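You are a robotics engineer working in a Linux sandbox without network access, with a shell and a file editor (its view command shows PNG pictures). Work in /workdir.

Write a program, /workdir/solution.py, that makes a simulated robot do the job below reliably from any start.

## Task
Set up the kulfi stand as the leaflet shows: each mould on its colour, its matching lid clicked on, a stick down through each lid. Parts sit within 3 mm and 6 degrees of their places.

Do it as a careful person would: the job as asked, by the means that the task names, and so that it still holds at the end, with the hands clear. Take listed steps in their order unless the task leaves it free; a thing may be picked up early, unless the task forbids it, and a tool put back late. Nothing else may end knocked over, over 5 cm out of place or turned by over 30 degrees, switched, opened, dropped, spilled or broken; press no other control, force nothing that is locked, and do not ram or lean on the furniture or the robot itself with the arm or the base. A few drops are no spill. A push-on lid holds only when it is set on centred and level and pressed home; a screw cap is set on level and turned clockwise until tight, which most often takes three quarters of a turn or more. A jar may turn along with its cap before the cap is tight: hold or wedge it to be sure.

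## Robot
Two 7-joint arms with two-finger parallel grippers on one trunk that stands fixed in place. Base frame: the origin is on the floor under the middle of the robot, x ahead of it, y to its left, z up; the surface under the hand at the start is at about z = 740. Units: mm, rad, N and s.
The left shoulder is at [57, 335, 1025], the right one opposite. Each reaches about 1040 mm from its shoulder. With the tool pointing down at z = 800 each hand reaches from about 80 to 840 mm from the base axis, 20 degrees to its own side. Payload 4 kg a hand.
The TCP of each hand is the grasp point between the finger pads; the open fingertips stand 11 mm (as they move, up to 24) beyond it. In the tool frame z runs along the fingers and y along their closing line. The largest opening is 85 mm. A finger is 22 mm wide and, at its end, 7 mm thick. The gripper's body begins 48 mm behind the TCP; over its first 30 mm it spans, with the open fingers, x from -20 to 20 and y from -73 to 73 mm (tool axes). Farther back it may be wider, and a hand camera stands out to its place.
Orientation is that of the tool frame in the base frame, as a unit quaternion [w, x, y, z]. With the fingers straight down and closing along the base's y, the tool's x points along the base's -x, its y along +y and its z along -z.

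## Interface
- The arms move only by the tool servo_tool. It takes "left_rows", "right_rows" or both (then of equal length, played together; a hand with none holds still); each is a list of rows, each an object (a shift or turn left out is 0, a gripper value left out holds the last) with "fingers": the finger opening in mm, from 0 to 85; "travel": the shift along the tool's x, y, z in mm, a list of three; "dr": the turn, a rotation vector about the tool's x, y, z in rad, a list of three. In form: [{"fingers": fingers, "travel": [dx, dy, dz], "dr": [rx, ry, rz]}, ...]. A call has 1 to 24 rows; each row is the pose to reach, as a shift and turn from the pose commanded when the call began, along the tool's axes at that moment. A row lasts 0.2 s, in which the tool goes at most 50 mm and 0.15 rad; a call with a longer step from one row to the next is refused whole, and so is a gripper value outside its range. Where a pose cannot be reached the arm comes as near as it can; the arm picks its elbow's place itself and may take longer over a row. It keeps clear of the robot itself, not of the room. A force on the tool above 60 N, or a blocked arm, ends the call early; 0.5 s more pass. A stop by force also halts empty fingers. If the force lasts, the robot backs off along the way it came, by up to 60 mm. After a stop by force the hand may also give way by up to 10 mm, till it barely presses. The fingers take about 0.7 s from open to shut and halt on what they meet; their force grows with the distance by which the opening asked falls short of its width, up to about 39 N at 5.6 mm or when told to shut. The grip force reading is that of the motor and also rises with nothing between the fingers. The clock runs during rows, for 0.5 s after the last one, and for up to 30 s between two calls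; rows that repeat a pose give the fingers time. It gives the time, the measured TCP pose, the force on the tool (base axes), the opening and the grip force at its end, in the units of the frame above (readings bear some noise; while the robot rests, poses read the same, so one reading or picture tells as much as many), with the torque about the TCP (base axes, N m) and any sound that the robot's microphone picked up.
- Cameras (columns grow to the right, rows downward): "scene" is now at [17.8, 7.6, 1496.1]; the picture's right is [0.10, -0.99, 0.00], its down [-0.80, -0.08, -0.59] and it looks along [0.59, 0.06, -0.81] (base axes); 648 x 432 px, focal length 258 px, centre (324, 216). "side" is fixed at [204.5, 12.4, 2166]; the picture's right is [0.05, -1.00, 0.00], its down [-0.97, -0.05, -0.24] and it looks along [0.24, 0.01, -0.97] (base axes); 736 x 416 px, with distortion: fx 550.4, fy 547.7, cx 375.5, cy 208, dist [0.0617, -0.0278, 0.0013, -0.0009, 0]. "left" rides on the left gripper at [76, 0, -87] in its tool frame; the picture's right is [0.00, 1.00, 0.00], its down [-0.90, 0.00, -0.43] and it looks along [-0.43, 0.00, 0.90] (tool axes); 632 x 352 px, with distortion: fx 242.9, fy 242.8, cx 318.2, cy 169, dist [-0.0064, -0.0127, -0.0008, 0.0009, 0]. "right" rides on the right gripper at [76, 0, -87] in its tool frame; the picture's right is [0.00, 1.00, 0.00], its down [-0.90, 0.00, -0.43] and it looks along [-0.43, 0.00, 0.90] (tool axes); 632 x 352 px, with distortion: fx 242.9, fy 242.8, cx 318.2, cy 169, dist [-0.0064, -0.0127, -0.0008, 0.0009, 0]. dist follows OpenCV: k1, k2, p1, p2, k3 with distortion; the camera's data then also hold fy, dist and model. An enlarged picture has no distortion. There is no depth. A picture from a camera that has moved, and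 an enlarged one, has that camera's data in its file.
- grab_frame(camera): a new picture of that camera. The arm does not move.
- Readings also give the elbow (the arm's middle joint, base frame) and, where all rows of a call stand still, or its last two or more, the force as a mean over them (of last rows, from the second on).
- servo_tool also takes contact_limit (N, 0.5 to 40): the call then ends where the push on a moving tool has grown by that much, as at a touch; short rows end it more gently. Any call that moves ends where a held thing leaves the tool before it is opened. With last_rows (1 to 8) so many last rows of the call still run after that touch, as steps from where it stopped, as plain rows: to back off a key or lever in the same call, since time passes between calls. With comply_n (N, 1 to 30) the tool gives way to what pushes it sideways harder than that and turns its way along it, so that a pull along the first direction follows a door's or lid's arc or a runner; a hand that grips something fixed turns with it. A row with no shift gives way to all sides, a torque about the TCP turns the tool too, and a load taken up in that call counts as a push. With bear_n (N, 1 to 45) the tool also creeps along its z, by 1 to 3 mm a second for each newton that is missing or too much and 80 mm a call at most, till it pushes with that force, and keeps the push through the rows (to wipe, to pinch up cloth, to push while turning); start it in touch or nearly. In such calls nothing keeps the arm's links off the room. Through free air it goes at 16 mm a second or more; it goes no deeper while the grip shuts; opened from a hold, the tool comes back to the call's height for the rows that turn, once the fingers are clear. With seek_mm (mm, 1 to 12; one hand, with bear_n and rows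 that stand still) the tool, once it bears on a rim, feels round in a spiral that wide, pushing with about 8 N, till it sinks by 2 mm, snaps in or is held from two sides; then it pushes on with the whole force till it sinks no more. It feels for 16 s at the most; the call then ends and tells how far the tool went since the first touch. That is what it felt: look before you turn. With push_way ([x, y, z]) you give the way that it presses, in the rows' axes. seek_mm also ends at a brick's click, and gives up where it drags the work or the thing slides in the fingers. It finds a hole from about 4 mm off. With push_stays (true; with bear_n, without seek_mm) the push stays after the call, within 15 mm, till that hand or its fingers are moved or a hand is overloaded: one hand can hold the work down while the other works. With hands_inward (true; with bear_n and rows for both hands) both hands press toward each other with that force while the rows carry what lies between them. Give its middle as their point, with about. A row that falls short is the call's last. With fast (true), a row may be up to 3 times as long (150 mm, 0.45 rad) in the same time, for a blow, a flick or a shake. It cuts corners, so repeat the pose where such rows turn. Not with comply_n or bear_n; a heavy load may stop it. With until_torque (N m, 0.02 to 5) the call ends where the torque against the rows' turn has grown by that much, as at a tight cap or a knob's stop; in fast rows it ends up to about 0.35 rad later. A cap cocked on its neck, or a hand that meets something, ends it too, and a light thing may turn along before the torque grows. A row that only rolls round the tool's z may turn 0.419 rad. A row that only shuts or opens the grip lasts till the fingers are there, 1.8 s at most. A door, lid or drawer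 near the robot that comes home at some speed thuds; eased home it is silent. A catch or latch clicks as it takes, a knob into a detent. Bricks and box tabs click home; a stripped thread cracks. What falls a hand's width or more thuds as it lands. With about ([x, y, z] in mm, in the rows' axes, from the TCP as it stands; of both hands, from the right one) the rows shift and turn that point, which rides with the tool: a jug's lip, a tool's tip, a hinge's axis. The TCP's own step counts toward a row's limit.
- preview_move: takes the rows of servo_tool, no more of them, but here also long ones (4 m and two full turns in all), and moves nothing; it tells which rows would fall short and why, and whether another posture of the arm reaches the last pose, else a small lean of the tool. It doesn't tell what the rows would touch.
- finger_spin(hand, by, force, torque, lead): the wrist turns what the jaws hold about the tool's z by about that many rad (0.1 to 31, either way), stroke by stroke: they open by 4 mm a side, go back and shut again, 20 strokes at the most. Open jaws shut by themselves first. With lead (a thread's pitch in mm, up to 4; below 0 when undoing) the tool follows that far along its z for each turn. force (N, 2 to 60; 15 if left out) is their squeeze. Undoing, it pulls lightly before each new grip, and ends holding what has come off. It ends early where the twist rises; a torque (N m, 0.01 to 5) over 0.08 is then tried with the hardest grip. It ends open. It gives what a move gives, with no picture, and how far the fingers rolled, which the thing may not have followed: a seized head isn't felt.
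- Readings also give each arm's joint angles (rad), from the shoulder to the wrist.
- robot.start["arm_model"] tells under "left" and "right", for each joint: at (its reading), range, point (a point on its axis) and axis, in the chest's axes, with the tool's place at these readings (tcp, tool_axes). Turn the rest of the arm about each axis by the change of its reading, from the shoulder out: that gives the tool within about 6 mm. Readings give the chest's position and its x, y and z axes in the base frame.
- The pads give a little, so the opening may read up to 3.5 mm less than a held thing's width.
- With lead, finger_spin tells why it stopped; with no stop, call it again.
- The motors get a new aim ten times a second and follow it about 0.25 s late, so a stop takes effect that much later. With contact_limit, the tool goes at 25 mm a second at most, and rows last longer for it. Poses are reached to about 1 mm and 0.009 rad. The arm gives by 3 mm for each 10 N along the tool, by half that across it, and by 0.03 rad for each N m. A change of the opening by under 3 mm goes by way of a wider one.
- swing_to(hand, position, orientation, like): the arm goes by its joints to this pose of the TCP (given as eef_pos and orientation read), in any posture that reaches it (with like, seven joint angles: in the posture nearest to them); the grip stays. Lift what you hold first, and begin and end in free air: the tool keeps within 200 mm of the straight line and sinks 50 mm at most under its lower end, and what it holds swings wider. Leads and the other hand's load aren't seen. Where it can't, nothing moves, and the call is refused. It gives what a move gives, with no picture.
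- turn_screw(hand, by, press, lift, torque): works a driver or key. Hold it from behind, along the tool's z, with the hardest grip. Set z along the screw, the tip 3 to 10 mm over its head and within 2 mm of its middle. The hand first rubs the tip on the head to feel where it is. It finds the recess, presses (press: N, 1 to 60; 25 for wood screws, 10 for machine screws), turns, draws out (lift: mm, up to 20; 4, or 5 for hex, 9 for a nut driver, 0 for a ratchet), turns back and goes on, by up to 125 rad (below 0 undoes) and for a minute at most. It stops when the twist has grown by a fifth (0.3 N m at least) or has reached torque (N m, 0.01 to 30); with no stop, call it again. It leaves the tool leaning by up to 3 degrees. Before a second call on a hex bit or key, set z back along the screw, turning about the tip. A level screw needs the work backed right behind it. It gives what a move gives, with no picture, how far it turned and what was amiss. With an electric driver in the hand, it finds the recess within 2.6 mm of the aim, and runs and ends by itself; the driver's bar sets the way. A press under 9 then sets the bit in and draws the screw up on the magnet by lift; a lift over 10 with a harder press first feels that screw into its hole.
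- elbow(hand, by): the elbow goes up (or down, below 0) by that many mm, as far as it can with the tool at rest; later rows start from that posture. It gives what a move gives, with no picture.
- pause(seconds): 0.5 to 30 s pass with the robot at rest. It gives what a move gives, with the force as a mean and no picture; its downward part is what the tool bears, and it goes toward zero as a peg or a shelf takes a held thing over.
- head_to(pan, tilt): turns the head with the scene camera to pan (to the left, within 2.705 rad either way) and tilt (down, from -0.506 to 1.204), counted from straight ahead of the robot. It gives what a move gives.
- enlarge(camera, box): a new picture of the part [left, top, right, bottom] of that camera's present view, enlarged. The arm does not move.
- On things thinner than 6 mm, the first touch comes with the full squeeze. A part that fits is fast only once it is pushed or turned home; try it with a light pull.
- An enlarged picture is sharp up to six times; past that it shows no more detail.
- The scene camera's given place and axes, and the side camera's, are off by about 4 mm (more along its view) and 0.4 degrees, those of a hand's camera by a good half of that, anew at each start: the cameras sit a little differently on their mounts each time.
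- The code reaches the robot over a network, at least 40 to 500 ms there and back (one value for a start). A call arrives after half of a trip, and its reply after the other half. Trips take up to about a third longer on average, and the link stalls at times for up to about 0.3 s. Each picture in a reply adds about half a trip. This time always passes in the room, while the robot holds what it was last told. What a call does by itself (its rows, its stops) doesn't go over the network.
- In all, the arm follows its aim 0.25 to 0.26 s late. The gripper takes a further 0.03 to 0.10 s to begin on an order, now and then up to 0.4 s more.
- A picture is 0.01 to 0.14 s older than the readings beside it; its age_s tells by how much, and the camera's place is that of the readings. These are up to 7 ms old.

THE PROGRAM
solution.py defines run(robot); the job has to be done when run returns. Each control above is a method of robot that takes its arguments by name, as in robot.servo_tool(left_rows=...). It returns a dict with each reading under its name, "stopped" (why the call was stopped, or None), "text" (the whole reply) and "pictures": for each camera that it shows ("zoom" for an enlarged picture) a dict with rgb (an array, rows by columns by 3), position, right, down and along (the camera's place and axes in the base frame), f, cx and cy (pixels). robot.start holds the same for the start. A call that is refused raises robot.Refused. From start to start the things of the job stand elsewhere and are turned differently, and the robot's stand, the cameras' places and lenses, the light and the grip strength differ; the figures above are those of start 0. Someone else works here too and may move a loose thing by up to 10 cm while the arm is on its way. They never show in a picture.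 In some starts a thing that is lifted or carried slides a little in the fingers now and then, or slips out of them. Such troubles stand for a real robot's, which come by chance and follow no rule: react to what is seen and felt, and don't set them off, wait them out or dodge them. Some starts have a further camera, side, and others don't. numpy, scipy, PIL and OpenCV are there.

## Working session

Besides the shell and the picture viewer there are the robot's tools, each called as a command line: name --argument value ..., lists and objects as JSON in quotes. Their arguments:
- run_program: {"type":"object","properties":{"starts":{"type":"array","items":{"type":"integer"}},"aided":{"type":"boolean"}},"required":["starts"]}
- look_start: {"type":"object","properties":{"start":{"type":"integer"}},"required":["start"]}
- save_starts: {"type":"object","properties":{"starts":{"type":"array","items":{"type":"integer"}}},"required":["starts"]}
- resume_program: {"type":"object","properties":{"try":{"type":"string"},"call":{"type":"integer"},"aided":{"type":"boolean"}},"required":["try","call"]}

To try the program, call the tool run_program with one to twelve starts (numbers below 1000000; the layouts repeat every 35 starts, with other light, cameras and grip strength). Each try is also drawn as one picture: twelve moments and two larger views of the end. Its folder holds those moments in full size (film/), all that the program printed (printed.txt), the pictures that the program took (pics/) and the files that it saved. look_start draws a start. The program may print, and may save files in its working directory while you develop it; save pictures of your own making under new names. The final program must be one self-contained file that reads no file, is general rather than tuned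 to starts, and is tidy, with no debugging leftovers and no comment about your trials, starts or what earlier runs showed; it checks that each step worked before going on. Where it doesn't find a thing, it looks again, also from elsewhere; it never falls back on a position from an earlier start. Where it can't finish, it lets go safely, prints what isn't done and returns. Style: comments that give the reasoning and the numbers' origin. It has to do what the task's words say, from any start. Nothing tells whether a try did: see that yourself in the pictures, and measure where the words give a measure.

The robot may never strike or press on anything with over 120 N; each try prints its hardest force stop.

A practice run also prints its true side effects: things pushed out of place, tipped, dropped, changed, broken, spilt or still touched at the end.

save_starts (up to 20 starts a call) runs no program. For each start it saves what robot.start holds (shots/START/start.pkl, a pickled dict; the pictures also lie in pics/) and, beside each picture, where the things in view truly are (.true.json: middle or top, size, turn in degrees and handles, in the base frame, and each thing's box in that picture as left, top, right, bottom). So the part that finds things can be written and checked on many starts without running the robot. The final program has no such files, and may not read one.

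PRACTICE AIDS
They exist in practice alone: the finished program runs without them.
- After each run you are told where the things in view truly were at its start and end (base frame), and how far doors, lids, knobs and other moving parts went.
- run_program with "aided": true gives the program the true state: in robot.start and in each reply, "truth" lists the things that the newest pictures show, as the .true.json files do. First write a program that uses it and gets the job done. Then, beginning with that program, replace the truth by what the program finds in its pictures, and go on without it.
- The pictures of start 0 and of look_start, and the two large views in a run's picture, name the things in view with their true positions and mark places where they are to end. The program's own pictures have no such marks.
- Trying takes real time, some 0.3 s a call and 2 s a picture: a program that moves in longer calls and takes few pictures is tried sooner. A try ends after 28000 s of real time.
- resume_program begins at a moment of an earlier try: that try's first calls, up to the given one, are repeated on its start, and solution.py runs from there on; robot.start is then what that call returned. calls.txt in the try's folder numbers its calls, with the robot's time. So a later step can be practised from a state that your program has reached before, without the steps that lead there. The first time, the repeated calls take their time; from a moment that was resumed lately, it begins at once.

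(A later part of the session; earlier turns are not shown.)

```bash
cd /workdir; ls runs | tail -20; cat dev/show.py dev/lib.py; grep -n "" runs/013_start1/log.txt | cut -c1-200 | sed -n 1,260p
```

```text
003_start1
004_start1
005_start1
006_start1
007_start10
007_start13
007_start17
007_start4
007_start5
007_start9
008_start1
009_start0
010_start0
011_start0
012_start0
012_start1
013_start1
013_start2
013_start3
013_start4
from lib import *
import sys
SH={t.name:t.shape for t in Scene().things}
def getview(run,n):
    d=glob.glob(f'{_d}/../runs/{run}*')[0] if not os.path.isdir(run) else run
    F={f['n']:f for f in pickle.load(open(d+'/fits.pkl','rb'))}; f=F[n]
    cam=Camera(); cam.error=f['fits'][-1][-1] if f['fits'] else f['error']; cam.table=f['table'] if f['table'] is not None else [g['table'] for g in F.values() if g['name']==f['name']][-1]
    v=loadpic(sorted((p for p in glob.glob(d+'/pics/*.png') if '/000_' not in p),key=lambda p:int(os.path.basename(p).split('_')[0]))[sorted(F).index(n)],cam); v.hidden=cv2.imdecode(f['hidden'],0); v.tool=f['tool'] and Pose(*f['tool']); v.fits=f['fits']; v.truth=f.get('truth'); v.name=f['name']
    return v
import lib; _d=lib._d
if __name__=='__main__':
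    ims=[]; mat=None
    for a in sys.argv[1:]:
        if a.startswith('m='): mat=a[2:]; continue
        run,ns=a.split(':')
        for n in ns.split(','):
            v=getview(run,int(n)); best={}
            for f in v.fits:
                if f[0] not in best or f[5]>best[f[0]][5]: best[f[0]]=f
            im=draw(v,[(SH[k],Pose(f[3],f[4])) for k,f in best.items()])
            c,_=cv2.findContours(v.hidden,cv2.RETR_LIST,cv2.CHAIN_APPROX_NONE); cv2.drawContours(im,c,-1,(255,0,0),1)
            cv2.putText(im,f'{run}:{n}',(5,15),0,.5,(255,255,255)); ims.append(im)
            if mat: ims.append(v.shade(mat))
    sheet(ims,2)
import glob,pickle,os
_d=os.path.dirname(os.path.abspath(__file__))
exec(''.join(open(os.path.join(_d,f)).read() for f in ['p1_base.py','p1b_dims.py','p2_vision.py','p3_arm.py','p4_scene.py','p5_plan.py','p6_job.py']))
np.set_printoptions(precision=2,suppress=True,linewidth=190)
def load(f):
    T,S=pickle.load(open(f,'rb')); cams={c:Camera() for c in('scene','left','right')}
    for c in cams:
        px=np.concatenate([p['rgb'].reshape(-1,3)[::7] for p in S if p['cam']==c and 'dist' not in p and p['tag'] in('survey','stand')][-3:])
        a,b=chroma(px); cams[c].table=np.array([np.median(a),np.median(b)])
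    V=[]
    for p in S:
        v=View(p,cams[p['cam']]); v.tag=p['tag']; v.cam=p['cam']; v.tool=p.get('tool'); V.append(v)
    return T,V,cams
def draw(v,items,s=1):
    im=cv2.resize(v.rgb.astype(np.uint8),None,fx=s,fy=s,interpolation=cv2.INTER_CUBIC)
    for shape,pose in items:
        for e in shape.edges(pose.inverse()(v.eye)):
            if len(e.points)==0: continue
            for u in v.project(pose(e.points))[v.sees(pose(e.points))]:
                if abs(u).max()<5000: cv2.circle(im,(int((u[0]*s-.5)*16),int((u[1]*s-.5)*16)),12,(0,255,255) if e.kind else (255,255,0),-1,cv2.LINE_AA,4)
    return im
def sheet(ims,cols,out='/tmp/a.png',s=1):
    h=max(i.shape[0] for i in ims); w=max(i.shape[1] for i in ims); M=np.zeros((h*(-(-len(ims)//cols)),w*cols,3),np.uint8)
    for k,i in enumerate(ims):
        if i.ndim==2: i=np.dstack([i*255]*3)
        M[k//cols*h:k//cols*h+i.shape[0],k%cols*w:k%cols*w+i.shape[1]]=i
    cv2.imwrite(out,cv2.resize(M,None,fx=s,fy=s,interpolation=cv2.INTER_AREA)[...,::-1])
SETS=sorted(glob.glob(_d+'/../runs/00[67]*/shots.pkl'))
def thing(T,n): return [t for t in T if n in t['name']]
def resid(shape,pose,views,reach=1.0,creases=True):
    P=[];R=[];C=[]
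    for v in views:
        m=match_edges(shape,pose,v,reach,creases)
        if not m: continue
        r=((m[2]-v.project(pose(m[0])))*m[1]).sum(1)/v.scale(pose(m[0]))
        P.append(m[0][m[3]]);R.append(r[m[3]]);C.append(m[4][m[3]])
    return np.concatenate(P),np.concatenate(R),np.concatenate(C)
import json
def loadpic(f,cam):
    p=json.load(open(f[:-4]+'.json')); p['rgb']=cv2.imread(f)[...,::-1]; return View(p,cam)
1:[7 t14] SURVEY 4 missing [] [('stand', 569, 2, 751, 0), ('leaflet', 773, 18, 740, 0), ('board wit', 611, 281, 750, 0), ('board wit', 606, -268, 750, 0), ('holder', 597, 323, 754, 1), ('orange mo', 4
2:[8 t34]    short [-1.1  0.3 -2.6] [-0.3 -0.1  0. ] rows 17 post 638 1.28 0.01 4.82
3:[11 t41]    short [ 2.2 -0.6  2.8] [ 0.2  0.3 -0.1] rows 18 post 481 0.46 0.02 3.16
4:[15 t48]     fit 10 stand [574.8   0.4 750.7] d [ 5.9 -1.4  0. ] tilt 0.0 sup 0.94 fill 1.00 n 862
5:[16 t54]    short [-1.9 -0.3 -3.4] [ 0.3 -0.3 -0.1] rows 18 post 490 1.32 0.01 4.78
6:[17 t55]    short [ 2.4 -0.2  0.3] [-0.1  0.1  0.2] rows 2 post 496 1.34 0.00 4.77
7:[19 t61]    short [-0.8  0.  -3.2] [ 0.2 -0.2  0.2] rows 17 post 637 1.27 0.00 1.38
8:[22 t67]    short [0.6 0.2 3.9] [-0.1  0.3 -0.2] rows 18 post 485 0.47 0.02 3.12
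9:[26 t74]     fit 21 stand [574.1   1.  750.7] d [-0.6  0.6 -0. ] tilt 0.0 sup 0.93 fill 1.00 n 853
10:[26 t74] SURVEY 4 missing [] [('stand', 574, 1, 751, 0), ('leaflet', 780, 17, 740, 0), ('board wit', 616, 281, 750, 0), ('board wit', 612, -270, 750, 0), ('holder', 604, 324, 754, 0), ('orange mo',
11:[29 t80]     fit 29 holder [604.1 324.1 753.2] d [ 0.5  0.5 -0.8] tilt 0.1 sup 1.00 fill 1.00 n 402
12:[30 t83]    short [1.3 1.5 0.9] [-0.1  0.1 -0.2] rows 5 post 554 0.86 0.00 3.41
13:[33 t87]   sink to 772.3 at 771.7 touched False F [ 0.1 -0.4 -0.8]
14:[34 t90]   grip 0 -> 55.9 F [ 0.8 -1.  -0.7]
15:[35 t91]    short [ 1.1 -1.2 -1.7] [-0.1 -0.  -0.2] rows 3 post 553 0.84 0.00 3.41
16:[36 t93] FETCHED holder left lean -0 cost 0.4
17:[37 t95]    short [-1.5  0.4 -3.2] [-0.1  0.1  0.4] rows 5 post 585 1.17 0.00 3.42
18:[39 t99]    short [-1.4 -2.8  1.3] [-0.1 -0.3 -0.3] rows 11 post 713 1.57 0.00 5.22
19:[41 t102]    short [-1.1  3.  -0.5] [-0.  -0.   0.2] rows 4 post 700 1.41 0.00 5.22
20:[43 t104]     fit 43 holder [659.2   1.1 838.6] d [-0.5  0.8  0.8] tilt 0.3 sup 0.77 fill 0.75 n 296
21:[43 t104]     fit 43 holder [660.    1.9 838.1] d [0.3 0.5 0.2] tilt 5.2 sup 0.37 fill 0.75 n 310
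22:[43 t104]     fit 43 holder [659.2   1.1 838.6] d [-0.5  1.9  0.7] tilt 0.3 sup 0.77 fill 0.75 n 296
23:[43 t104]     fit 43 holder [659.6   6.4 834. ] d [-0.1  3.7 -4.3] tilt 18.9 sup 0.22 fill 0.77 n 293
24:[43 t104]     fit 43 holder [659.2   1.1 838.6] d [-0.5  3.2  0.3] tilt 0.3 sup 0.77 fill 0.75 n 296
25:[43 t104]   in hand [ 0.8 -0.5 18.4] lean -0.1 0.2
26:[43 t104]     fit 43 stand [574.4   1.1 750.7] d [0.3 0.2 0. ] tilt 0.0 sup 1.00 fill 1.00 n 139
27:[44 t107]    short [ 2.3 -2.3  2.9] [0.3 0.  0. ] rows 4 post 638 1.19 0.00 5.29
28:[47 t111]    short [ 0.1  2.5 -1.4] [-0.2  0.   0. ] rows 2 post 628 1.12 0.00 5.28
29:[50 t115]   settle err [ 0.4  0.5 -0.6] [0.3 0.  0. ]
30:[51 t117]   sink to 816.4 at 818.9 touched False F [0.3 0.3 0.9]
31:[52 t119]   grip 66.0 -> 66.4 F [-1.   0.1 -0.4]
32:[54 t123]    short [ 1.1 -2.6  1. ] [-0.  -0.1  0. ] rows 6 post 656 1.49 0.00 5.19
33:[56 t124]     fit 56 stand [574.3   1.  750.7] d [-0.1 -0.1  0. ] tilt 0.0 sup 0.89 fill 0.98 n 148
34:[56 t124]     fit 56 holder [574.3   1.4 800.3] d [-0.3 -0.2 -0.2] tilt 0.0 sup 1.00 fill 1.00 n 390
35:[56 t124] JUDGED holder True [ 0.1  0.4 -0.7] tilt 0.0
36:[57 t130]    short [-2.6  1.8 -1.9] [ 0.1  0.3 -0.1] rows 15 post 625 1.19 0.01 3.64
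37:[60 t131]     fit 60 orange mould [470.9 -92.7 782.5] d [1.8 0.1 0.1] tilt 0.2 sup 0.95 fill 1.00 n 163
38:[61 t134]    short [-2.4  0.9  0.4] [-0.1 -0.4 -0.3] rows 2 post 610 1.11 0.00 3.65
39:[64 t139]   sink to 828.2 at 827.9 touched False F [ 0.8 -0.5  0.5]
40:[65 t141]   grip 0 -> 43.3 F [-0.8 -0.5 -0.4]
41:[66 t143]    short [ 1.6 -1.7  0.4] [-0.1  0.2  0.3] rows 3 post 613 1.10 0.00 3.65
42:[67 t145] FETCHED orange mould left lean -0 cost 0.0
43:[69 t149]    short [ 4.3 -4.   2.8] [0.2 0.2 0. ] rows 7 post 620 1.28 0.00 3.24
44:[71 t152]    short [-3.4  1.8 -3.1] [ 0.2 -0.2  0. ] rows 3 post 597 1.16 0.00 3.24
45:[72 t153]    short [1.3 1.6 0.9] [-0.1  0.   0.1] rows 2 post 603 1.18 0.00 3.23
46:[74 t154]     fit 74 orange mould [571.5  95.4 862.7] d [-2.4  0.8 -0.7] tilt 0.6 sup 0.78 fill 1.00 n 125
47:[74 t154]     fit 74 orange mould [577.4  93.5 864.4] d [-0.8  0.5  0.6] tilt 17.0 sup 0.35 fill 0.97 n 130
48:[74 t154]     fit 74 orange mould [571.5  95.5 862.7] d [ 2.  -0.7 -1.1] tilt 0.6 sup 0.79 fill 1.00 n 125
49:[74 t154]     fit 74 orange mould [577.8  93.5 864.7] d [-6.2  2.5 -0.6] tilt 16.6 sup 0.37 fill 0.97 n 126
50:[74 t154]     fit 74 orange mould [565.4  97.7 865.6] d [ 1.6 -0.5  0.3] tilt 19.4 sup 0.43 fill 1.00 n 76
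51:[74 t154]   in hand [-2.5 -0.3  9.3] lean -0.0 0.5
52:[74 t154]     fit 74 stand [574.    0.8 750.7] d [-0.3 -0.3  0. ] tilt 0.0 sup 0.96 fill 0.98 n 90
53:[77 t160]   settle err [0.1 0.6 0.6] [-0.1  0.2  0.1]
54:[78 t164]   sink to 836.6 at 839.4 touched True F [0.2 0.6 0.1]
55:[79 t166]   grip 52.8 -> 53.1 F [ 0.2 -0.9  0.7]
56:[81 t169]    short [ 1.3 -2.1  0.8] [-0.1  0.1 -0.4] rows 3 post 641 1.33 0.01 3.24
57:[83 t170]     fit 83 stand [574.1   1.  750.7] d [ 0.2  0.3 -0. ] tilt 0.0 sup 0.93 fill 0.97 n 55
58:[83 t170]     fit 83 orange mould [573.2  94.4 793.5] d [ 0.5 -0.   0.5] tilt 0.3 sup 0.85 fill 1.00 n 109
59:[83 t170] JUDGED orange mould True [-1.1  0.4  0.3] tilt 0.3
60:[84 t176]    short [-5.   1.3 -1.1] [ 0.3 -0.2  0.2] rows 15 post 490 1.32 0.00 1.50
61:[88 t181]     fit 88 green mould [ 432.2 -320.1  782.4] d [ 2.2 -0.4 -0.1] tilt 0.4 sup 0.96 fill 0.96 n 163
62:[90 t185]    short [-1.9  0.4  0.8] [-0.  -0.2  0.2] rows 2 post 400 0.69 0.00 2.48
63:[92 t189]   sink to 828.1 at 828.8 touched False F [ 0.2  0.4 -0.7]
64:[93 t191]   grip 0 -> 42.5 F [-0.2  0.4 -0.2]
65:[94 t193] FETCHED green mould right lean -0 cost 0.1
66:[96 t198]    short [-2.2  3.3 -2.4] [-0.1  0.3 -0.1] rows 11 post 673 1.43 0.00 1.64
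67:[98 t201]    short [ 2.7 -2.4 -0.1] [-0.2 -0.2 -0.1] rows 3 post 664 1.35 0.00 1.65
68:[100 t202]     fit 100 green mould [573.8  33.9 861.7] d [-0.   1.3 -2. ] tilt 0.4 sup 0.76 fill 0.66 n 124
69:[100 t202]     fit 100 green mould [576.2  30.  862.6] d [-0.6  1.  -1.4] tilt 17.5 sup 0.29 fill 0.61 n 127
70:[100 t202]     fit 100 green mould [573.8  33.9 861.7] d [ 2.9 -2.2 -2.4] tilt 0.4 sup 0.75 fill 0.66 n 124
71:[100 t202]     fit 100 green mould [577.6  28.9 864.1] d [-3.   4.6 -1.4] tilt 15.1 sup 0.37 fill 0.67 n 125
72:[100 t202]     fit 100 green mould [569.3  38.5 864.9] d [ 2.2 -2.2 -0.8] tilt 18.1 sup 0.31 fill 0.57 n 74
73:[100 t202]   in hand [-1.4 -1.3 10.6] lean 0.5 0.7
74:[100 t202]     fit 100 stand [574.8   0.7 750.7] d [ 0.7 -0.3 -0. ] tilt 0.0 sup 0.96 fill 1.00 n 90
75:[102 t206]   settle err [ 0.5 -0.2  1.1] [0.3 0.1 0. ]
76:[103 t210]   sink to 837.8 at 839.9 touched True F [-0.8 -0.3  1.1]
77:[104 t212]   grip 52.8 -> 53.2 F [0.3 0.  0.5]
78:[105 t214]    short [ 0.3 -0.5  2.3] [0.3 0.1 0. ] rows 3 post 647 1.21 0.02 1.67
79:[107 t217]    short [ 0.1 -1.8 -1.4] [-0.2  0.   0. ] rows 3 post 671 1.41 0.01 1.71
80:[109 t218]     fit 109 stand [574.8   0.6 750.7] d [-0.  -0.2 -0. ] tilt 0.0 sup 1.00 fill 1.00 n 61
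81:[109 t218]     fit 109 green mould [574.1  31.  793.6] d [-0.4 -1.   1.3] tilt 0.5 sup 0.91 fill 1.00 n 108
82:[109 t218] JUDGED green mould True [-0.7 -0.6  0.4] tilt 0.5
83:[110 t224]    short [ 0.4  1.  -1.8] [ 0.2 -0.3 -0.1] rows 17 post 492 1.33 0.01 4.77
84:[112 t230]    short [-1.   1.9  2.1] [-0.   0.1  0.1] rows 16 post 686 1.38 0.01 3.70
85:[113 t231]    short [ 2.  -0.6 -1.2] [-0.   0.1  0.1] rows 2 post 689 1.39 0.01 3.70
86:[116 t232]     fit 116 pink mould [668.7  82.2 782.4] d [ 1.7  0.7 -0. ] tilt 0.1 sup 0.93 fill 1.00 n 163
87:[119 t239]   sink to 828.0 at 828.3 touched False F [-0.1 -0.3 -0.2]
88:[120 t241]   grip 0 -> 43.9 F [-0.4  0.5 -0.7]
89:[121 t243] FETCHED pink mould left lean -5 cost 0.2
90:[122 t245]    short [ 1.1  2.2 -1.6] [-0.1  0.2 -0.1] rows 4 post 678 1.38 0.04 3.70
91:[124 t249]    short [ 0.9 -2.6  1.6] [-0.  -0.3  0. ] rows 11 post 651 1.28 0.04 2.69
92:[127 t252]     fit 127 pink mould [573.1 -29.2 863.1] d [ 0.   0.8 -0.9] tilt 0.5 sup 0.80 fill 1.00 n 128
93:[127 t252]   in hand [-1.1 -0.4  9.4] lean -4.5 0.0
94:[127 t252]     fit 127 stand [574.3   0.8 750.7] d [-0.5  0.2 -0. ] tilt 0.0 sup 1.00 fill 1.00 n 72
95:[129 t256]    short [-2.  -0.1 -0.4] [-0.1  0.   0.2] rows 2 post 637 1.18 0.04 2.69
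96:[130 t258]   settle err [-0.1 -0.2 -0.1] [-0.1  0.   0.2]
97:[131 t262]   sink to 836.8 at 839.0 touched True F [ 0.5 -0.3  0.9]
98:[132 t264]   grip 52.8 -> 53.1 F [-0.2 -0.2 -0.2]
99:[135 t267]     fit 135 stand [574.5   0.8 750.7] d [ 0.2  0.  -0. ] tilt 0.0 sup 1.00 fill 1.00 n 60
100:[135 t267]     fit 135 pink mould [575.  -31.6 793.8] d [-0.1 -0.3  1.4] tilt 0.4 sup 0.98 fill 1.00 n 109
101:[135 t267] JUDGED pink mould True [ 0.6 -1.4  0.6] tilt 0.4
102:[136 t273]    short [2.9 0.9 1. ] [-0.  -0.3 -0.2] rows 17 post 496 1.33 0.00 1.51
103:[138 t279]    short [-0.2  1.1 -2.4] [ 0.1  0.6 -0.1] rows 17 post 696 1.35 0.02 2.94
104:[141 t280]     fit 141 blue mould [707.9 -80.9 782.6] d [1.8 0.3 0.2] tilt 0.3 sup 0.96 fill 0.92 n 163
105:[142 t283]    short [ 1.3 -2.3  0.5] [ 0.2 -0.1 -0.2] rows 2 post 688 1.28 0.02 2.89
106:[145 t288]   sink to 828.3 at 829.0 touched False F [0.7 0.2 0.2]
107:[146 t290]   grip 0 -> 43.4 F [-0.6  0.8  0. ]
108:[147 t292] FETCHED blue mould right lean -5 cost 0.6
109:[148 t294]    short [-2.   1.   3.7] [-0.1 -0.2  0.1] rows 4 post 707 1.49 0.03 2.89
110:[150 t298]    short [-1.   1.1 -3.1] [-0.2 -0.   0.1] rows 9 post 591 1.13 0.05 3.80
111:[153 t301]     fit 153 blue mould [575.8 -91.1 861.7] d [ 0.2  0.7 -1.5] tilt 1.0 sup 0.87 fill 0.82 n 127
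112:[153 t301]   in hand [ 0.5 -1.  10.1] lean -4.9 1.2
113:[153 t301]     fit 153 stand [574.    0.6 750.7] d [-0.5 -0.2  0. ] tilt 0.0 sup 0.98 fill 1.00 n 60
114:[158 t308]   settle err [-1.2  0.4  0.2] [ 0.   0.1 -0.3]
115:[159 t313]   sink to 837.3 at 839.6 touched True F [ 0.1 -0.8 -0.5]
116:[160 t315]   grip 52.8 -> 53.4 F [-0.8  0.4 -0.4]
117:[163 t318]     fit 163 stand [574.3   0.4 750.7] d [ 0.4 -0.2 -0. ] tilt 0.0 sup 1.00 fill 1.00 n 33
118:[163 t318]     fit 163 blue mould [573.2 -91.7 793.6] d [0.3 0.1 1.2] tilt 0.5 sup 0.97 fill 1.00 n 109
119:[163 t318] JUDGED blue mould True [-1.4  0.9  0.4] tilt 0.5
120:[164 t324]    short [ 1.9 -0.6  0.2] [ 0.1  0.1 -0. ] rows 15 post 616 1.14 0.01 2.42
121:[166 t327]    short [-0.7  2.1 -0.4] [0.  0.1 0.1] rows 3 post 606 1.05 0.01 2.42
122:[169 t328]     fit 169 blue lid [ 654.  -348.1  755.9] d [ 2.8 -0.8 -0.1] tilt 0.3 sup 0.89 fill 1.00 n 170
123:[169 t328]     fit 168 orange lid [ 554.7 -417.6  745. ] d [ 2.  -1.2 -0.9] tilt 0.5 sup 0.94 fill 1.00 n 90
124:[169 t328]     fit 168 orange lid [ 555.3 -417.5  745.7] d [ 0.6  0.1 -0.3] tilt 0.5 sup 0.97 fill 1.00 n 90
125:[169 t328]     fit 168 green lid [ 727.6 -271.4  754.6] d [ 2.7  0.1 -1.3] tilt 0.6 sup 0.99 fill 1.00 n 90
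126:[169 t328]     fit 168 green lid [ 727.5 -272.3  755.7] d [-0.1 -0.8 -0.3] tilt 1.0 sup 0.99 fill 1.00 n 91
127:[170 t331]    short [-1.9 -1.3  0.4] [-0.1  0.2 -0. ] rows 2 post 603 1.00 0.01 2.39
128:[173 t336]   sink to 773.0 at 773.0 touched False F [ 0.5  0.3 -0.3]
129:[174 t338]   grip 0 -> 51.2 F [ 0.1 -0.5  0.3]
130:[175 t340]    short [ 2.5 -0.4  1.6] [-0.1 -0.6 -0.1] rows 3 post 602 0.97 0.01 2.39
131:[176 t341] FETCHED blue lid right lean -0 cost 0.1
132:[180 t347]     fit 180 blue lid [557.2 -60.4 855.1] d [0.4 1.4 0.1] tilt 2.0 sup 0.85 fill 1.00 n 147
133:[180 t347]   in hand [-1.  -1.  17.1] lean -1.5 -0.9
134:[180 t347]     fit 180 blue mould [574.6 -92.7 793.6] d [ 1.4 -1.  -0. ] tilt 0.3 sup 0.97 fill 0.92 n 102
135:[181 t349]    short [ 2.  -1.7 -0.2] [0.  0.3 0.1] rows 2 post 597 1.11 0.03 1.64
136:[184 t353]    short [-2.3  0.8 -0.9] [ 0.1 -0.3  0. ] rows 2 post 590 1.07 0.03 1.63
137:[185 t355]    short [-2.3  1.1 -0.9] [ 0.1 -0.3  0.1] rows 2 post 591 1.08 0.03 1.63
138:[185 t355]   settle err [-0.2  0.1 -0.9] [ 0.1 -0.3  0.1]
139:[186 t357]   sink to 847.3 at 851.6 touched True F [ 0.1 -0.2  1.6]
140:[188 t360]    press [574.2 -92.8 851.2] aim [573.9 -92.9 848.6] F [-0.2 -1.   5.6]
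141:[189 t361]    press [574.5 -93.  851.2] aim [573.9 -92.9 847.1] F [-1.2  0.6  7.3]
142:[190 t362]    press [574.4 -92.5 851. ] aim [573.9 -92.9 845.6] F [-0.2  0.1  8.3]
143:[191 t364]   !! servo_tool None snap
144:[191 t364]    press [574.1 -93.1 850.1] aim [573.9 -92.9 844.1] F [-0.8 -0.4  9.7]
145:[192 t365]    press [574.2 -93.  850. ] aim [573.9 -92.9 842.6] F [-1.  -1.  13.3]
146:[193 t366]    press [574.5 -92.9 850. ] aim [573.9 -92.9 841.1] F [-1.3  0.1 13.8]
147:[194 t368]    press [574.4 -92.8 850. ] aim [573.9 -92.9 839.6] F [-0.2 -0.8 15.8]
148:[195 t369]    press [574.1 -92.4 849.9] aim [573.9 -92.9 844.3] F [ 1.  -1.2  8.7]
149:[195 t369]   pressed True 849.9 [ 1.  -1.2  8.7]
150:[196 t371]   grip 60.26 -> 60.8 F [-0.7  0.2  0.1]
151:[200 t376]     fit 200 stand [574.8   0.4 750.7] d [ 0.4  0.  -0. ] tilt 0.0 sup 1.00 fill 1.00 n 61
152:[200 t376]     fit 200 blue lid [574.7 -91.1 832.8] d [0.1 0.4 0. ] tilt 0.3 sup 0.89 fill 1.00 n 169
153:[200 t376] JUDGED blue lid True [-0.2  1.5 -0.4] tilt 0.3
154:[201 t382]    short [-1.2 -2.  -0.8] [ 0.2  0.  -0.1] rows 19 post 690 1.38 0.01 4.40
155:[205 t385]     fit 205 green lid [ 726.5 -271.8  755.7] d [-1.   0.5 -0. ] tilt 0.2 sup 0.91 fill 1.00 n 171
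156:[205 t385]     fit 204 pink lid [ 812.4 -326.7  750.1] d [ 5.6  0.7 -0.9] tilt 0.9 sup 0.86 fill 1.00 n 59
157:[205 t385]     fit 204 pink lid [ 814.3 -329.8  745.9] d [ 1.9 -3.1 -0.1] tilt 0.4 sup 0.88 fill 1.00 n 57
158:[206 t388]    short [1.8 1.6 0.8] [-0.4  0.2  0.1] rows 2 post 680 1.24 0.01 4.42
159:[209 t393]   sink to 772.9 at 773.3 touched False F [-1.   0.  -0.2]
160:[210 t395]   grip 0 -> 50.3 F [ 0.3 -0.4 -0.8]
161:[211 t397]    short [-2.6 -0.1  0.3] [ 0.  -0.3  0.1] rows 3 post 671 1.18 0.00 4.43
162:[212 t398] FETCHED green lid right lean -0 cost 0.3
163:[213 t400]    short [-1.4 -0.7 -1.3] [ 0.1  0.2 -0.5] rows 4 post 693 1.43 0.00 4.42
164:[215 t404]    short [ 3.7 -0.1 -1.1] [ 0.1 -0.2  0.1] rows 9 post 635 1.22 0.00 3.97
165:[217 t407]    short [ 1.2 -1.2  2. ] [0.  0.2 0.1] rows 2 post 631 1.19 0.00 3.97
166:[219 t408]     fit 219 green lid [566.4  -2.8 854.9] d [-0.8  1.6 -0.4] tilt 0.2 sup 0.87 fill 0.97 n 146
167:[219 t408]   in hand [ 1.5 -1.  17.5] lean 0.0 0.1
168:[219 t408]     fit 219 green mould [572.8  33.2 793.6] d [-1.3  2.5 -0. ] tilt 0.6 sup 0.49 fill 0.95 n 94
169:[219 t408] PRINT The green mould is not where it was.
170:[220 t410]    short [-3.4  0.4 -0.8] [0.  0.3 0.1] rows 2 post 632 1.23 0.00 3.97
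171:[222 t416]    short [-4.4 -0.8 -2.9] [ 0.  -0.3 -0.2] rows 16 post 489 1.32 0.00 4.78
172:[227 t417] SURVEY 224 missing [] [('stand', 575, 0, 751, 0), ('leaflet', 780, 17, 740, 0), ('board wit', 614, 281, 750, 0), ('board wit', 612, -270, 750, 0), ('orange li', 553, -416, 746, 1), ('pi
173:[228 t425]    short [-2.4  2.4  1.7] [-0.1 -0.2  0.1] rows 16 post 625 1.20 0.00 3.60
174:[230 t428]    short [ 2.3 -1.4  0.6] [-0.2  0.3 -0. ] rows 2 post 625 1.18 0.00 3.61
175:[232 t430]     fit 232 green lid [555.7  -0.3 855.5] d [-0.3  0.  -0.2] tilt 0.3 sup 0.68 fill 0.76 n 146
176:[232 t430]     fit 232 green lid [555.7  -0.3 855.5] d [-0.6 -0.5 -0.4] tilt 0.3 sup 0.68 fill 0.76 n 146
177:[232 t430]     fit 232 green lid [555.7  -0.3 855.5] d [-0.   0.6  0. ] tilt 0.3 sup 0.68 fill 0.76 n 146
178:[232 t430]     fit 232 green lid [555.7  -0.3 855.5] d [-1.  -1.1 -0.9] tilt 0.3 sup 0.69 fill 0.76 n 146
179:[232 t430]     fit 232 green lid [555.5  -0.7 852.9] d [ 0.2  1.  -2.4] tilt 22.9 sup 0.52 fill 0.83 n 129
180:[232 t430]   in hand [ 1.3 -1.3 17.6] lean -0.1 -0.1
181:[232 t430]     fit 232 green mould [572.6  31.7 793.5] d [-1.4  0.9 -0.1] tilt 0.3 sup 0.82 fill 0.94 n 92
182:[236 t436]   settle err [-0.2  0.5  0.4] [-0.1 -0.1 -0.1]
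183:[237 t438]   sink to 847.8 at 851.8 touched True F [-1.1  0.3  0.2]
184:[239 t441]    press [573.3  31.2 851.4] aim [572.   30.1 848.8] F [-0.8  0.7  4.7]
185:[240 t442]    press [573.5  31.5 851.3] aim [572.   30.1 847.3] F [-0.1 -0.2  6.2]
186:[241 t443]    press [574.3  32.3 851.2] aim [572.   30.1 845.8] F [-0.7 -0.6  8.9]
187:[242 t445]    press [574.4  32.4 850.9] aim [572.   30.1 844.3] F [-1.2 -0.8 10.4]
188:[243 t446]   !! servo_tool None snap
189:[243 t446]    press [574.3  31.9 850.4] aim [572.   30.1 842.8] F [-0.8 -2.  12.2]
190:[244 t447]    press [574.5  32.  850.3] aim [572.   30.1 841.3] F [-1.2 -0.5 13.2]
191:[245 t449]    press [575.   32.6 850.2] aim [572.   30.1 839.8] F [-1.8 -0.8 14.2]
192:[246 t450]    press [575.1  32.7 850.3] aim [572.   30.1 844.1] F [-0.3 -0.1  8.9]
193:[246 t450]   pressed True 850.3 [-0.3 -0.1  8.9]
194:[247 t452]   grip 60.26 -> 60.3 F [-0.1  0.6 -1. ]
195:[248 t454]    short [1.2 0.2 1.1] [ 0.7 -0.5 -0.1] rows 3 post 646 1.21 0.00 3.57
196:[251 t458]    short [ 0.4  1.4 -2. ] [-0.2  0.4  0.5] rows 3 post 682 1.45 0.01 3.57
197:[253 t460]     fit 253 stand [574.4   0.5 750.7] d [-0.4  0.2 -0. ] tilt 0.0 sup 1.00 fill 1.00 n 69
198:[253 t460]     fit 253 green lid [573.6  33.2 832.7] d [-1.1 -1.4  0. ] tilt 0.3 sup 0.82 fill 1.00 n 170
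199:[253 t460] JUDGED green lid True [-0.7  1.6 -0.5] tilt 0.3
200:[254 t466]    short [-2.4 -0.1 -0.9] [-0.2 -0.1 -0.4] rows 17 post 524 0.93 0.00 2.22
201:[258 t468]     fit 258 orange lid [ 555.4 -417.4  745.9] d [ 2.7 -0.9 -0. ] tilt 0.3 sup 0.88 fill 1.00 n 170
202:[259 t472]    short [ 0.5 -1.   2. ] [ 0.2  0.1 -0.1] rows 2 post 514 0.76 0.00 2.29
203:[262 t476]   sink to 763.1 at 763.8 touched False F [-0.3 -0.1 -0.4]
204:[263 t478]   grip 0 -> 51.1 F [-0.1  0.5  0.1]
205:[264 t480] FETCHED orange lid right lean -0 cost 0.4
206:[265 t482]    short [-2.1  1.9 -0.4] [-0.3 -0.2  0.2] rows 4 post 533 1.00 0.01 2.28
207:[269 t490]     fit 269 orange lid [563.8 126.6 854.8] d [ 0.9 -0.1 -1.3] tilt 0.2 sup 0.88 fill 1.00 n 148
208:[269 t490]   in hand [ 0.4 -0.8 18.4] lean 0.1 -0.1
209:[269 t490]     fit 269 orange mould [574.7  94.  793.6] d [1.7 0.1 0. ] tilt 0.3 sup 0.76 fill 1.00 n 97
210:[270 t492]    short [ 4.3 -3.3  1.3] [-0.  -0.3 -0. ] rows 2 post 690 1.39 0.00 1.24
211:[272 t495]    short [-1.8  1.8 -0.2] [-0.   0.3 -0. ] rows 2 post 690 1.38 0.00 1.23
212:[274 t498]   settle err [ 0.4 -0.3 -0. ] [-0.   0.3 -0. ]
213:[275 t500]   sink to 848.6 at 852.7 touched True F [ 0.6 -0.4  0.1]
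214:[276 t501]    press [574.3  94.8 852.4] aim [574.9  94.4 851.2] F [-0.1 -0.9  3.2]
215:[277 t502]    press [574.4  94.9 852.3] aim [574.9  94.4 849.7] F [-0.8 -0.2  4.6]
216:[278 t504]    press [574.7  95.1 852.2] aim [574.9  94.4 848.2] F [-0.5 -1.1  5.8]
217:[279 t505]    press [575.5  95.2 851.8] aim [574.9  94.4 846.7] F [ 0.2 -1.1  7.7]
218:[280 t506]    press [575.3  95.7 851.7] aim [574.9  94.4 845.2] F [-0.6 -1.   8.4]
219:[281 t508]    press [575.4  95.9 851.6] aim [574.9  94.4 843.7] F [-0.8 -1.1  8.8]
220:[282 t509]    press [575.7  95.9 851.5] aim [574.9  94.4 842.2] F [-0.8 -1.  11.1]
221:[283 t510]   !! servo_tool None snap
222:[283 t510]    press [575.2  95.8 850.8] aim [574.9  94.4 840.7] F [-2.5 -3.3 13.1]
223:[284 t512]    press [575.   95.7 850.9] aim [574.9  94.4 844.6] F [-1.6 -0.7  7.6]
224:[284 t512]   pressed True 850.9 [-1.6 -0.7  7.6]
225:[285 t514]   grip 60.26 -> 60.1 F [-0.9  0.6  0.2]
226:[286 t516]    short [-1.9 -0.1  0.7] [ 0.2 -0.2 -0. ] rows 3 post 686 1.35 0.00 1.23
227:[290 t520]     fit 290 stand [575.1   0.8 750.7] d [ 0.7  0.2 -0. ] tilt 0.0 sup 0.93 fill 1.00 n 29
228:[290 t520]     fit 290 orange lid [575.9  95.1 832.9] d [-0.  -0.5  0.5] tilt 0.3 sup 0.82 fill 1.00 n 171
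229:[290 t520] JUDGED orange lid True [ 1.   1.4 -0.3] tilt 0.3
230:[291 t525]    short [ 0.9  2.3 -1.7] [ 0.1  0.4 -0. ] rows 13 post 715 1.36 0.01 3.16
231:[295 t528]     fit 295 pink lid [ 814.8 -330.   745.9] d [ 2.8 -0.3 -0.1] tilt 0.3 sup 0.92 fill 1.00 n 164
232:[297 t532]    short [ 0.1 -1.7 -1.1] [-0.1 -0.4  0.2] rows 2 post 714 1.24 0.00 3.19
233:[299 t536]   sink to 764.1 at 765.0 touched False F [-0.2 -0.2 -0.1]
234:[300 t538]   grip 0 -> 51.3 F [-0.4  0.1 -0.3]
235:[301 t540] FETCHED pink lid right lean -8 cost 1.4
236:[302 t541]    short [ 0.1 -2.1  2.2] [-0.2  0.5 -0.4] rows 4 post 719 1.39 0.00 3.18
237:[306 t548]     fit 306 pink lid [562.3 -64.6 860.9] d [-1.2  0.1 -1.2] tilt 1.1 sup 0.87 fill 1.00 n 149
238:[306 t548]   in hand [-0.5 -1.2 19.5] lean -7.5 0.4
239:[306 t548]     fit 306 pink mould [574.3 -30.8 793.7] d [-1.4  0.8 -0.1] tilt 0.4 sup 0.99 fill 1.00 n 91
240:[309 t553]   settle err [ 0.2 -0.2  0.2] [-0.2  0.2  0.3]
241:[310 t555]   sink to 849.5 at 853.5 touched True F [-0.1  0.7  0.5]
242:[311 t556]    press [574.7 -31.9 853.2] aim [574.6 -33.1 852. ] F [ 0.2 -0.7  3.7]
243:[312 t558]    press [574.3 -32.2 853.2] aim [574.6 -33.1 850.5] F [0.7 0.6 5.6]
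244:[313 t559]    press [574.8 -31.7 853.2] aim [574.6 -33.1 849. ] F [-0.1 -0.5  8.8]
245:[314 t560]    press [575.1 -31.7 853.2] aim [574.6 -33.1 847.5] F [0.4 0.2 8.6]
246:[315 t562]    press [575.6 -31.8 853.2] aim [574.6 -33.1 846. ] F [-0.6 -0.6 10.3]
247:[316 t563]   !! servo_tool None snap
248:[316 t563]    press [575.3 -31.7 851.8] aim [574.6 -33.1 844.5] F [ 0.1 -0.1 10.5]
249:[317 t564]    press [576.  -31.1 852. ] aim [574.6 -33.1 843. ] F [-1.1 -0.1 13.5]
250:[318 t566]    press [576.1 -31.  851.9] aim [574.6 -33.1 841.5] F [-0.9 -0.6 15.2]
251:[319 t567]    press [576.1 -30.8 852. ] aim [574.6 -33.1 846.1] F [ 0.1 -0.2 10.1]
252:[319 t567]   pressed True 852.0 [ 0.1 -0.2 10.1]
253:[320 t569]   grip 60.26 -> 60.8 F [ 0.5 -0.2 -0.2]
254:[323 t574]    short [-4.4  2.4 -2.5] [ 0.1 -0.4  0.2] rows 3 post 608 1.13 0.10 3.92
255:[324 t575]    short [ 2.2 -0.6  0. ] [0.1 0.2 0.2] rows 2 post 615 1.16 0.10 3.93
256:[326 t576]     fit 326 stand [574.6   0.5 750.7] d [-0.5 -0.3  0. ] tilt 0.0 sup 0.91 fill 1.00 n 67
257:[326 t576]     fit 326 pink lid [575.3 -29.2 833.3] d [-0.4 -0.8  0.6] tilt 0.4 sup 0.88 fill 1.00 n 165
258:[326 t576] JUDGED pink lid True [0.6 1.3 0.1] tilt 0.4
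259:[327 t582]    short [0.7 2.4 3.4] [ 0.3 -0.3 -0.2] rows 16 post 495 1.34 0.01 4.77
260:[328 t584]    short [ 0.1 -1.9 -1. ] [-0.4  0.5 -0.2] rows 2 post 494 1.33 0.01 4.76
```

```bash
cd /workdir; grep -v "short\|   press" runs/013_start1/log.txt | cut -c1-170 | sed -n '/\[326 /,$p' | head -70; cat runs/013_start1/printed.txt | tail; ls runs/013_start1
```

```text
[326 t576]     fit 326 stand [574.6   0.5 750.7] d [-0.5 -0.3  0. ] tilt 0.0 sup 0.91 fill 1.00 n 67
[326 t576]     fit 326 pink lid [575.3 -29.2 833.3] d [-0.4 -0.8  0.6] tilt 0.4 sup 0.88 fill 1.00 n 165
[326 t576] JUDGED pink lid True [0.6 1.3 0.1] tilt 0.4
[333 t590]     fit 333 stick for the green mould [592.1 220.6 817.4] d [ 2.1 -0.5 -0.1] tilt 0.4 sup 1.00 fill 0.94 n 103
[337 t598]   sink to 879.8 at 878.4 touched False F [-0.4  0.6  1. ]
[338 t601]   grip 0 -> 6.1 F [ 0.4 -0.2 -0.8]
[339 t603] FETCHED stick for the green mould left lean -0 cost 0.0
[345 t611]     fit 345 stick for the green mould [560.7  35.1 928.4] d [-3.1  1.3 -1.4] tilt 1.7 sup 0.91 fill 0.72 n 93
[345 t611]   in hand [-4.5 -0.9 13.4] lean 1.5 0.1
[345 t611]     fit 345 green lid [574.1  33.2 832.8] d [0.3 0.1 0.2] tilt 0.1 sup 0.94 fill 1.00 n 156
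[348 t616]   settle err [0.3 0.4 0.4] [ 0.3 -0.1 -0. ]
[350 t623]   sink to 881.0 at 884.2 touched True F [ 0.4 -0.6  0. ]
[351 t625]   grip 16.0 -> 15.9 F [-0.2  0.1  0.3]
[355 t630]     fit 355 stand [574.2   1.  750.7] d [-0.4  0.5  0. ] tilt 0.0 sup 0.97 fill 1.00 n 122
[355 t630]     fit 355 stick for the green mould [573.5  32.8 820.4] d [-1.5 -0.3 -0.1] tilt 0.6 sup 1.00 fill 0.99 n 50
[355 t630] JUDGED stick for the green mould True [-0.7  0.8  0.2] tilt 0.6
[358 t634]     fit 358 stick for the orange mould [518.5 201.3 817.4] d [ 2.  -0.5 -0.1] tilt 0.4 sup 0.95 fill 0.74 n 103
[361 t642]   sink to 879.9 at 877.6 touched False F [-0.5  0.1  0.3]
[362 t644]   grip 0 -> 6.0 F [ 0.2 -0.1 -0.2]
[363 t646] FETCHED stick for the orange mould left lean -0 cost 0.0
[368 t653]     fit 368 stick for the orange mould [569.4 106.9 928. ] d [-0.9  2.4 -2.1] tilt 0.4 sup 0.84 fill 0.69 n 89
[368 t653]   in hand [-2.4  0.2 14. ] lean -0.2 -0.2
[368 t653]     fit 368 orange lid [575.2  95.7 832.9] d [-0.2  0.4 -0. ] tilt 0.1 sup 0.90 fill 1.00 n 156
[373 t660]   settle err [ 0.2 -0.2  0.9] [ 0.1  0.  -0.2]
[375 t668]   sink to 881.7 at 883.1 touched True F [0.2 0.1 0.6]
[376 t670]   grip 16.0 -> 15.9 F [0.4 0.3 0.5]
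[380 t675]     fit 380 stand [574.3   1.  750.7] d [0.1 0.1 0. ] tilt 0.0 sup 1.00 fill 1.00 n 29
[380 t675]     fit 380 stick for the orange mould [575.5  94.5 818.5] d [ 0.9 -0.3 -0.1] tilt 1.4 sup 0.82 fill 1.00 n 49
[380 t675] JUDGED stick for the orange mould True [ 1.1  0.4 -1.7] tilt 1.4
[383 t679]     fit 383 stick for the pink mould [665.8 239.9 817.4] d [ 2.3 -0.5 -0.1] tilt 0.4 sup 0.99 fill 0.97 n 103
[386 t686]   sink to 879.9 at 880.0 touched False F [0.2 0.  0.2]
[387 t688]   grip 0 -> 5.8 F [-0.6  0.   0.4]
[388 t690] FETCHED stick for the pink mould left lean -0 cost 0.1
[395 t701]     fit 395 stick for the pink mould [569.2 -18.3 929.8] d [ 0.2  0.1 -0. ] tilt 2.0 sup 0.47 fill 0.37 n 90
[395 t701]     fit 395 stick for the pink mould [569.4 -18.5 930.1] d [-2.   6.3 -0.2] tilt 1.9 sup 0.44 fill 0.38 n 89
[395 t701]     fit 395 stick for the pink mould [569.1 -17.7 930.5] d [ 2.3 -5.7  0.1] tilt 1.8 sup 0.48 fill 0.39 n 88
[395 t701]     fit 395 stick for the pink mould [572.8 -27.2 931.2] d [-1.6  5.9 -1.4] tilt 24.5 sup 0.18 fill 0.21 n 88
[395 t701]     fit 395 stick for the pink mould [563.1  -2.4 931.6] d [-0.7  1.3 -1. ] tilt 9.6 sup 0.64 fill 0.49 n 53
[395 t701] PRINT The stick for the pink mould does not sit in the fingers as it did.
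[401 t708] SURVEY 398 missing [] [('stand', 574, 1, 751, 0), ('leaflet', 780, 17, 740, 0), ('board wit', 614, 281, 750, 0), ('board wit', 612, -269, 750, 0)]
[406 t720]     fit 406 stick for the pink mould [570.3 -20.  930.1] d [ 0.5 -0.1  0. ] tilt 1.6 sup 0.47 fill 0.39 n 90
[406 t720]     fit 406 stick for the pink mould [570.4 -20.2 930.5] d [-1.7  6.1 -0.2] tilt 1.9 sup 0.46 fill 0.39 n 90
[406 t720]     fit 406 stick for the pink mould [570.2 -19.7 930.7] d [ 2.7 -6.2  0.1] tilt 3.0 sup 0.70 fill 0.47 n 91
[406 t720]     fit 406 stick for the pink mould [573.6 -28.3 931.5] d [-1.5  6.2 -1.4] tilt 24.9 sup 0.19 fill 0.23 n 86
[406 t720]     fit 406 stick for the pink mould [564.7  -5.7 932.9] d [ 0.3 -0.5  0. ] tilt 9.8 sup 0.52 fill 0.51 n 54
[406 t720] PRINT The stick for the pink mould does not sit in the fingers as it did.
[414 t729] SURVEY 411 missing [] [('stand', 574, 1, 751, 0), ('leaflet', 780, 17, 740, 0), ('board wit', 614, 281, 750, 0), ('board wit', 612, -269, 750, 0)]
[419 t741]     fit 419 stick for the pink mould [571.2 -20.8 929.2] d [ 0.4 -0.2  0. ] tilt 0.7 sup 0.49 fill 0.40 n 90
[419 t741]     fit 419 stick for the pink mould [571.3 -21.1 929.7] d [-1.8  5.9 -0.1] tilt 0.8 sup 0.49 fill 0.40 n 90
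[419 t741]     fit 419 stick for the pink mould [570.9 -20.1 930.1] d [ 2.5 -6.   0.4] tilt 7.5 sup 0.67 fill 0.60 n 92
[419 t741]     fit 419 stick for the pink mould [574.6 -29.3 930.6] d [-1.5  5.9 -1.4] tilt 24.8 sup 0.20 fill 0.22 n 86
[419 t741]     fit 419 stick for the pink mould [564.7  -3.9 931. ] d [-0.7  2.  -0.9] tilt 9.5 sup 0.55 fill 0.49 n 51
[419 t741]   in hand [ 6.4 -0.5 11.6] lean -7.7 0.3
[419 t741]     fit 419 pink lid [575.3 -29.3 833.2] d [ 0.5 -0.7 -0. ] tilt 0.2 sup 0.95 fill 0.96 n 157
[425 t753]   settle err [-0.4 -0.5 -0.1] [-0.3  0.2 -0. ]
[426 t755]   sink to 878.3 at 967.8 touched True F [0.1 0.4 0.4]
[429 t759]     fit 429 stick for the pink mould [564.6 -37.6 933.5] d [-0.2  0.7  2.1] tilt 2.9 sup 0.78 fill 0.72 n 85
[429 t759]     fit 429 stick for the pink mould [564.7 -37.5 932.2] d [-5.2 -3.4 -0.4] tilt 6.6 sup 0.72 fill 0.71 n 85
[429 t759]     fit 429 stick for the pink mould [564.3 -37.8 932.8] d [4.6 4.8 1.8] tilt 2.1 sup 0.65 fill 0.77 n 93
[429 t759]     fit 429 stick for the pink mould [568.1 -34.9 932.8] d [-8.1 -6.1 -3.1] tilt 23.5 sup 0.32 fill 0.47 n 85
[429 t759]     fit 429 stick for the pink mould [555.8 -46.3 930.8] d [ 2.9  2.  -1.4] tilt 26.2 sup 0.43 fill 1.00 n 51
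[429 t759]   in hand [ 4.3 -0.8  9.2] lean -4.6 -0.2
[429 t759]     fit 429 pink lid [575.4 -29.1 833.3] d [0.1 0.2 0.1] tilt 0.3 sup 0.85 fill 1.00 n 143
[433 t766]   settle err [ 0.3 -0.1  1. ] [-0.1  0.1  0.1]
[434 t768]   sink to 876.5 at 968.4 touched True F [0.4 0.7 1.4]
[437 t771]     fit 437 stick for the pink mould [565.3 -40.9 932.7] d [-0.5 -0.2  2.3] tilt 1.0 sup 0.79 fill 0.67 n 90
[437 t771]     fit 437 stick for the pink mould [565.6 -40.6 930.9] d [-4.2 -4.7 -0.5] tilt 4.8 sup 0.62 fill 0.63 n 85
[437 t771]     fit 437 stick for the pink mould [565.1 -41.2 932.3] d [3.3 4.4 1.9] tilt 1.0 sup 0.76 fill 0.68 n 90
[437 t771]     fit 437 stick for the pink mould [566.2 -39.8 931.2] d [ -8.8 -10.1  -3. ] tilt 14.4 sup 0.35 fill 0.44 n 84
[437 t771]     fit 437 stick for the pink mould [554.8 -53.6 930.7] d [-1.5 -1.6 -1.2] tilt 10.1 sup 0.51 fill 0.72 n 88
The green mould is not where it was.
The stick for the pink mould does not sit in the fingers as it did.
The stick for the pink mould does not sit in the fingers as it did.
The stick for the pink mould cannot be set in as it is held.
Not done: ['stick for the pink mould', 'stick for the blue mould']
calls 485 pics 82 real 663 cpu 43
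calls.txt
film
film.png
fits.pkl
log.txt
pics
printed.txt
solution.py
```

```bash
cd /workdir/dev; python3 show.py 013_start1:180,219,345,395
```

```text
(no output)
```

View /tmp/a.png

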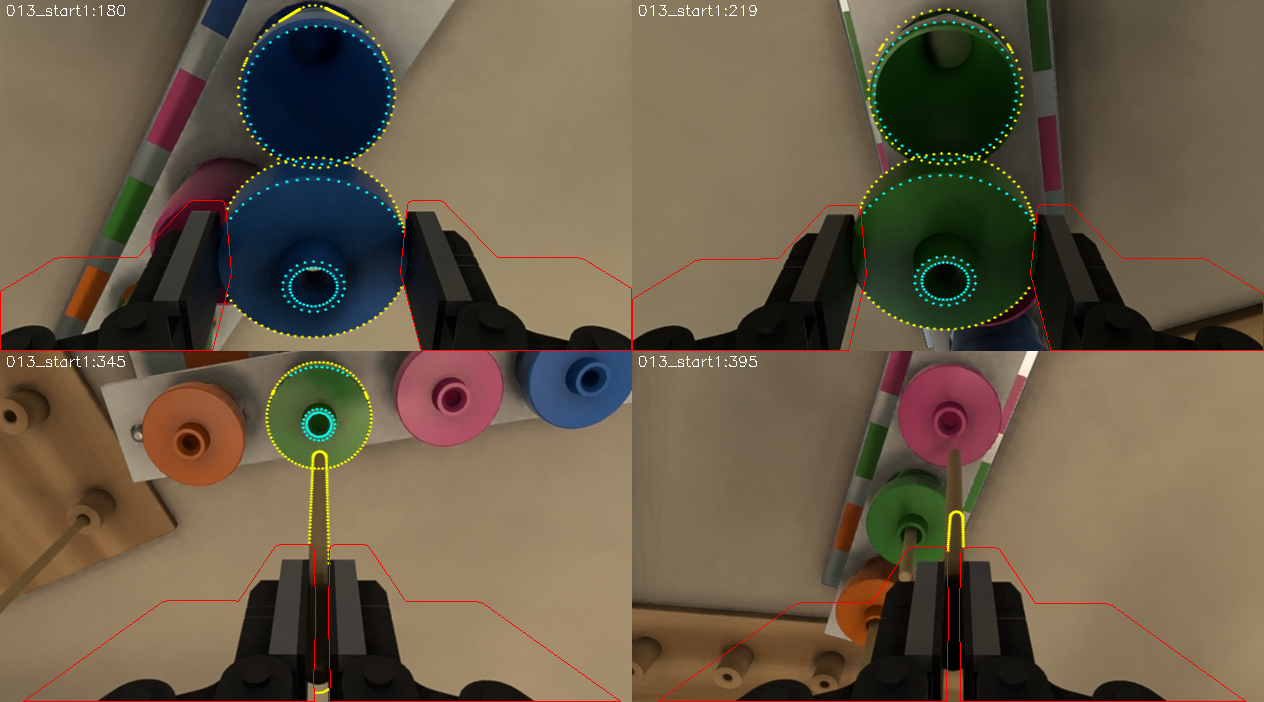

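```bash
cd /workdir; grep -v "short\|   press\|    fit" runs/013_start2/log.txt | cut -c1-220 | grep -n -B4 -A6 "left the tool" | head -60; grep -h JUDGED runs/013_start[234]/log.txt runs/012*/log.txt | cut -c1-120 | grep -i "lid\|stick"
```

```text
10-[51 t102] JUDGED holder True [-0.  -1.1 -0.9] tilt 0.1
11-[60 t119]   sink to 828.0 at 826.8 touched False F [-0.5 -0.1 -0.5]
12-[61 t121]   grip 0 -> 43.7 F [0.4 0.4 0.2]
13-[62 t123] FETCHED pink mould right lean -0 cost 0.0
14:[65 t128]   !! servo_tool stopped in row 9 (right hand): the held thing left the tool; the commanded pose is now the measured one None
15:[65 t128] PRINT The right arm was stopped: stopped in row 9 (right hand): the held thing left the tool; the commanded pose is now the measured one.
16-[71 t133] SURVEY 68 missing [] [('stand', 451, 25, 751, 0), ('leaflet', 777, 8, 740, 0), ('board wit', 612, 271, 750, 0), ('board wit', 591, -272, 750, 0), ('orange mo', 394, -367, 782, 1), ('green mou', 395, -284, 782, 
17-[78 t148]   sink to 827.8 at 827.1 touched False F [-0.2 -0.2 -0.2]
18-[79 t150]   grip 0 -> 43.5 F [-0.3 -0.3  0.8]
19-[80 t152] FETCHED green mould right lean -0 cost 0.0
20-[86 t160]   in hand [-1.5  0.6  9.6] lean 0.2 -0.6
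21-[89 t164]   settle err [-0.1  0.2 -1.1] [-0.1  0.2 -0.3]
--
95-[350 t581]   sink to 879.8 at 878.8 touched False F [-0.1  0.9 -0.3]
96-[351 t583]   grip 0 -> 5.7 F [-0.5  2.6 -0.5]
97-[353 t586] FETCHED stick for the pink mould left lean -0 cost 0.0
98-[358 t592] PRINT The stick for the pink mould does not sit in the fingers as it did.
99:[360 t598]   !! servo_tool stopped in row 12 (left hand): the held thing left the tool; the commanded pose is now the measured one thud
[200 t339] JUDGED orange lid True [ 1.1 -1.8 -0.7] tilt 0.1
[237 t397] JUDGED blue lid True [ 1.1  0.5 -0.5] tilt 0.2
[274 t460] JUDGED green lid True [ 1.9 -0.1 -0.5] tilt 0.1
[310 t514] JUDGED pink lid True [ 1.3  0.5 -0.6] tilt 0.2
[336 t559] JUDGED stick for the orange mould False [ 0.8 -1.9  1.4] tilt 0.7
[158 t262] JUDGED pink lid True [ 0.3  2.1 -0.3] tilt 0.4
[191 t308] JUDGED blue lid True [ 2.1  0.5 -0.2] tilt 0.3
[220 t356] JUDGED green lid False [ 2.3  0.1 -0.7] tilt 0.3
[256 t409] JUDGED orange lid False [ 2.3 -0.4 -1.1] tilt 0.4
[214 t323] JUDGED pink lid True [ 0.4  0.9 -0.1] tilt 0.4
[248 t363] JUDGED blue lid True [ 0.6  1.7 -0.5] tilt 0.3
[279 t402] JUDGED green lid True [1.9 0.5 0. ] tilt 0.2
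[314 t445] JUDGED orange lid True [-0.2  1.  -0.1] tilt 0.4
[153 t290] JUDGED blue lid True [ 1.3  1.  -0.7] tilt 0.1
[182 t338] JUDGED pink lid True [ 1.5  0.7 -0.4] tilt 0.2
[215 t391] JUDGED orange lid False [-0.2  1.3 -0.6] tilt 0.2
[254 t462] JUDGED green lid True [ 0.7 -0.5 -1.1] tilt 0.7
[200 t374] JUDGED blue lid False [-0.3  1.1 -0.6] tilt 0.2
[247 t446] JUDGED green lid False [ 1.4  1.1 -0.2] tilt 0.3
[291 t516] JUDGED orange lid False [ 1.1  1.1 -0.4] tilt 0.3
[337 t589] JUDGED pink lid False [ 0.6  1.6 -0.2] tilt 0.4
```

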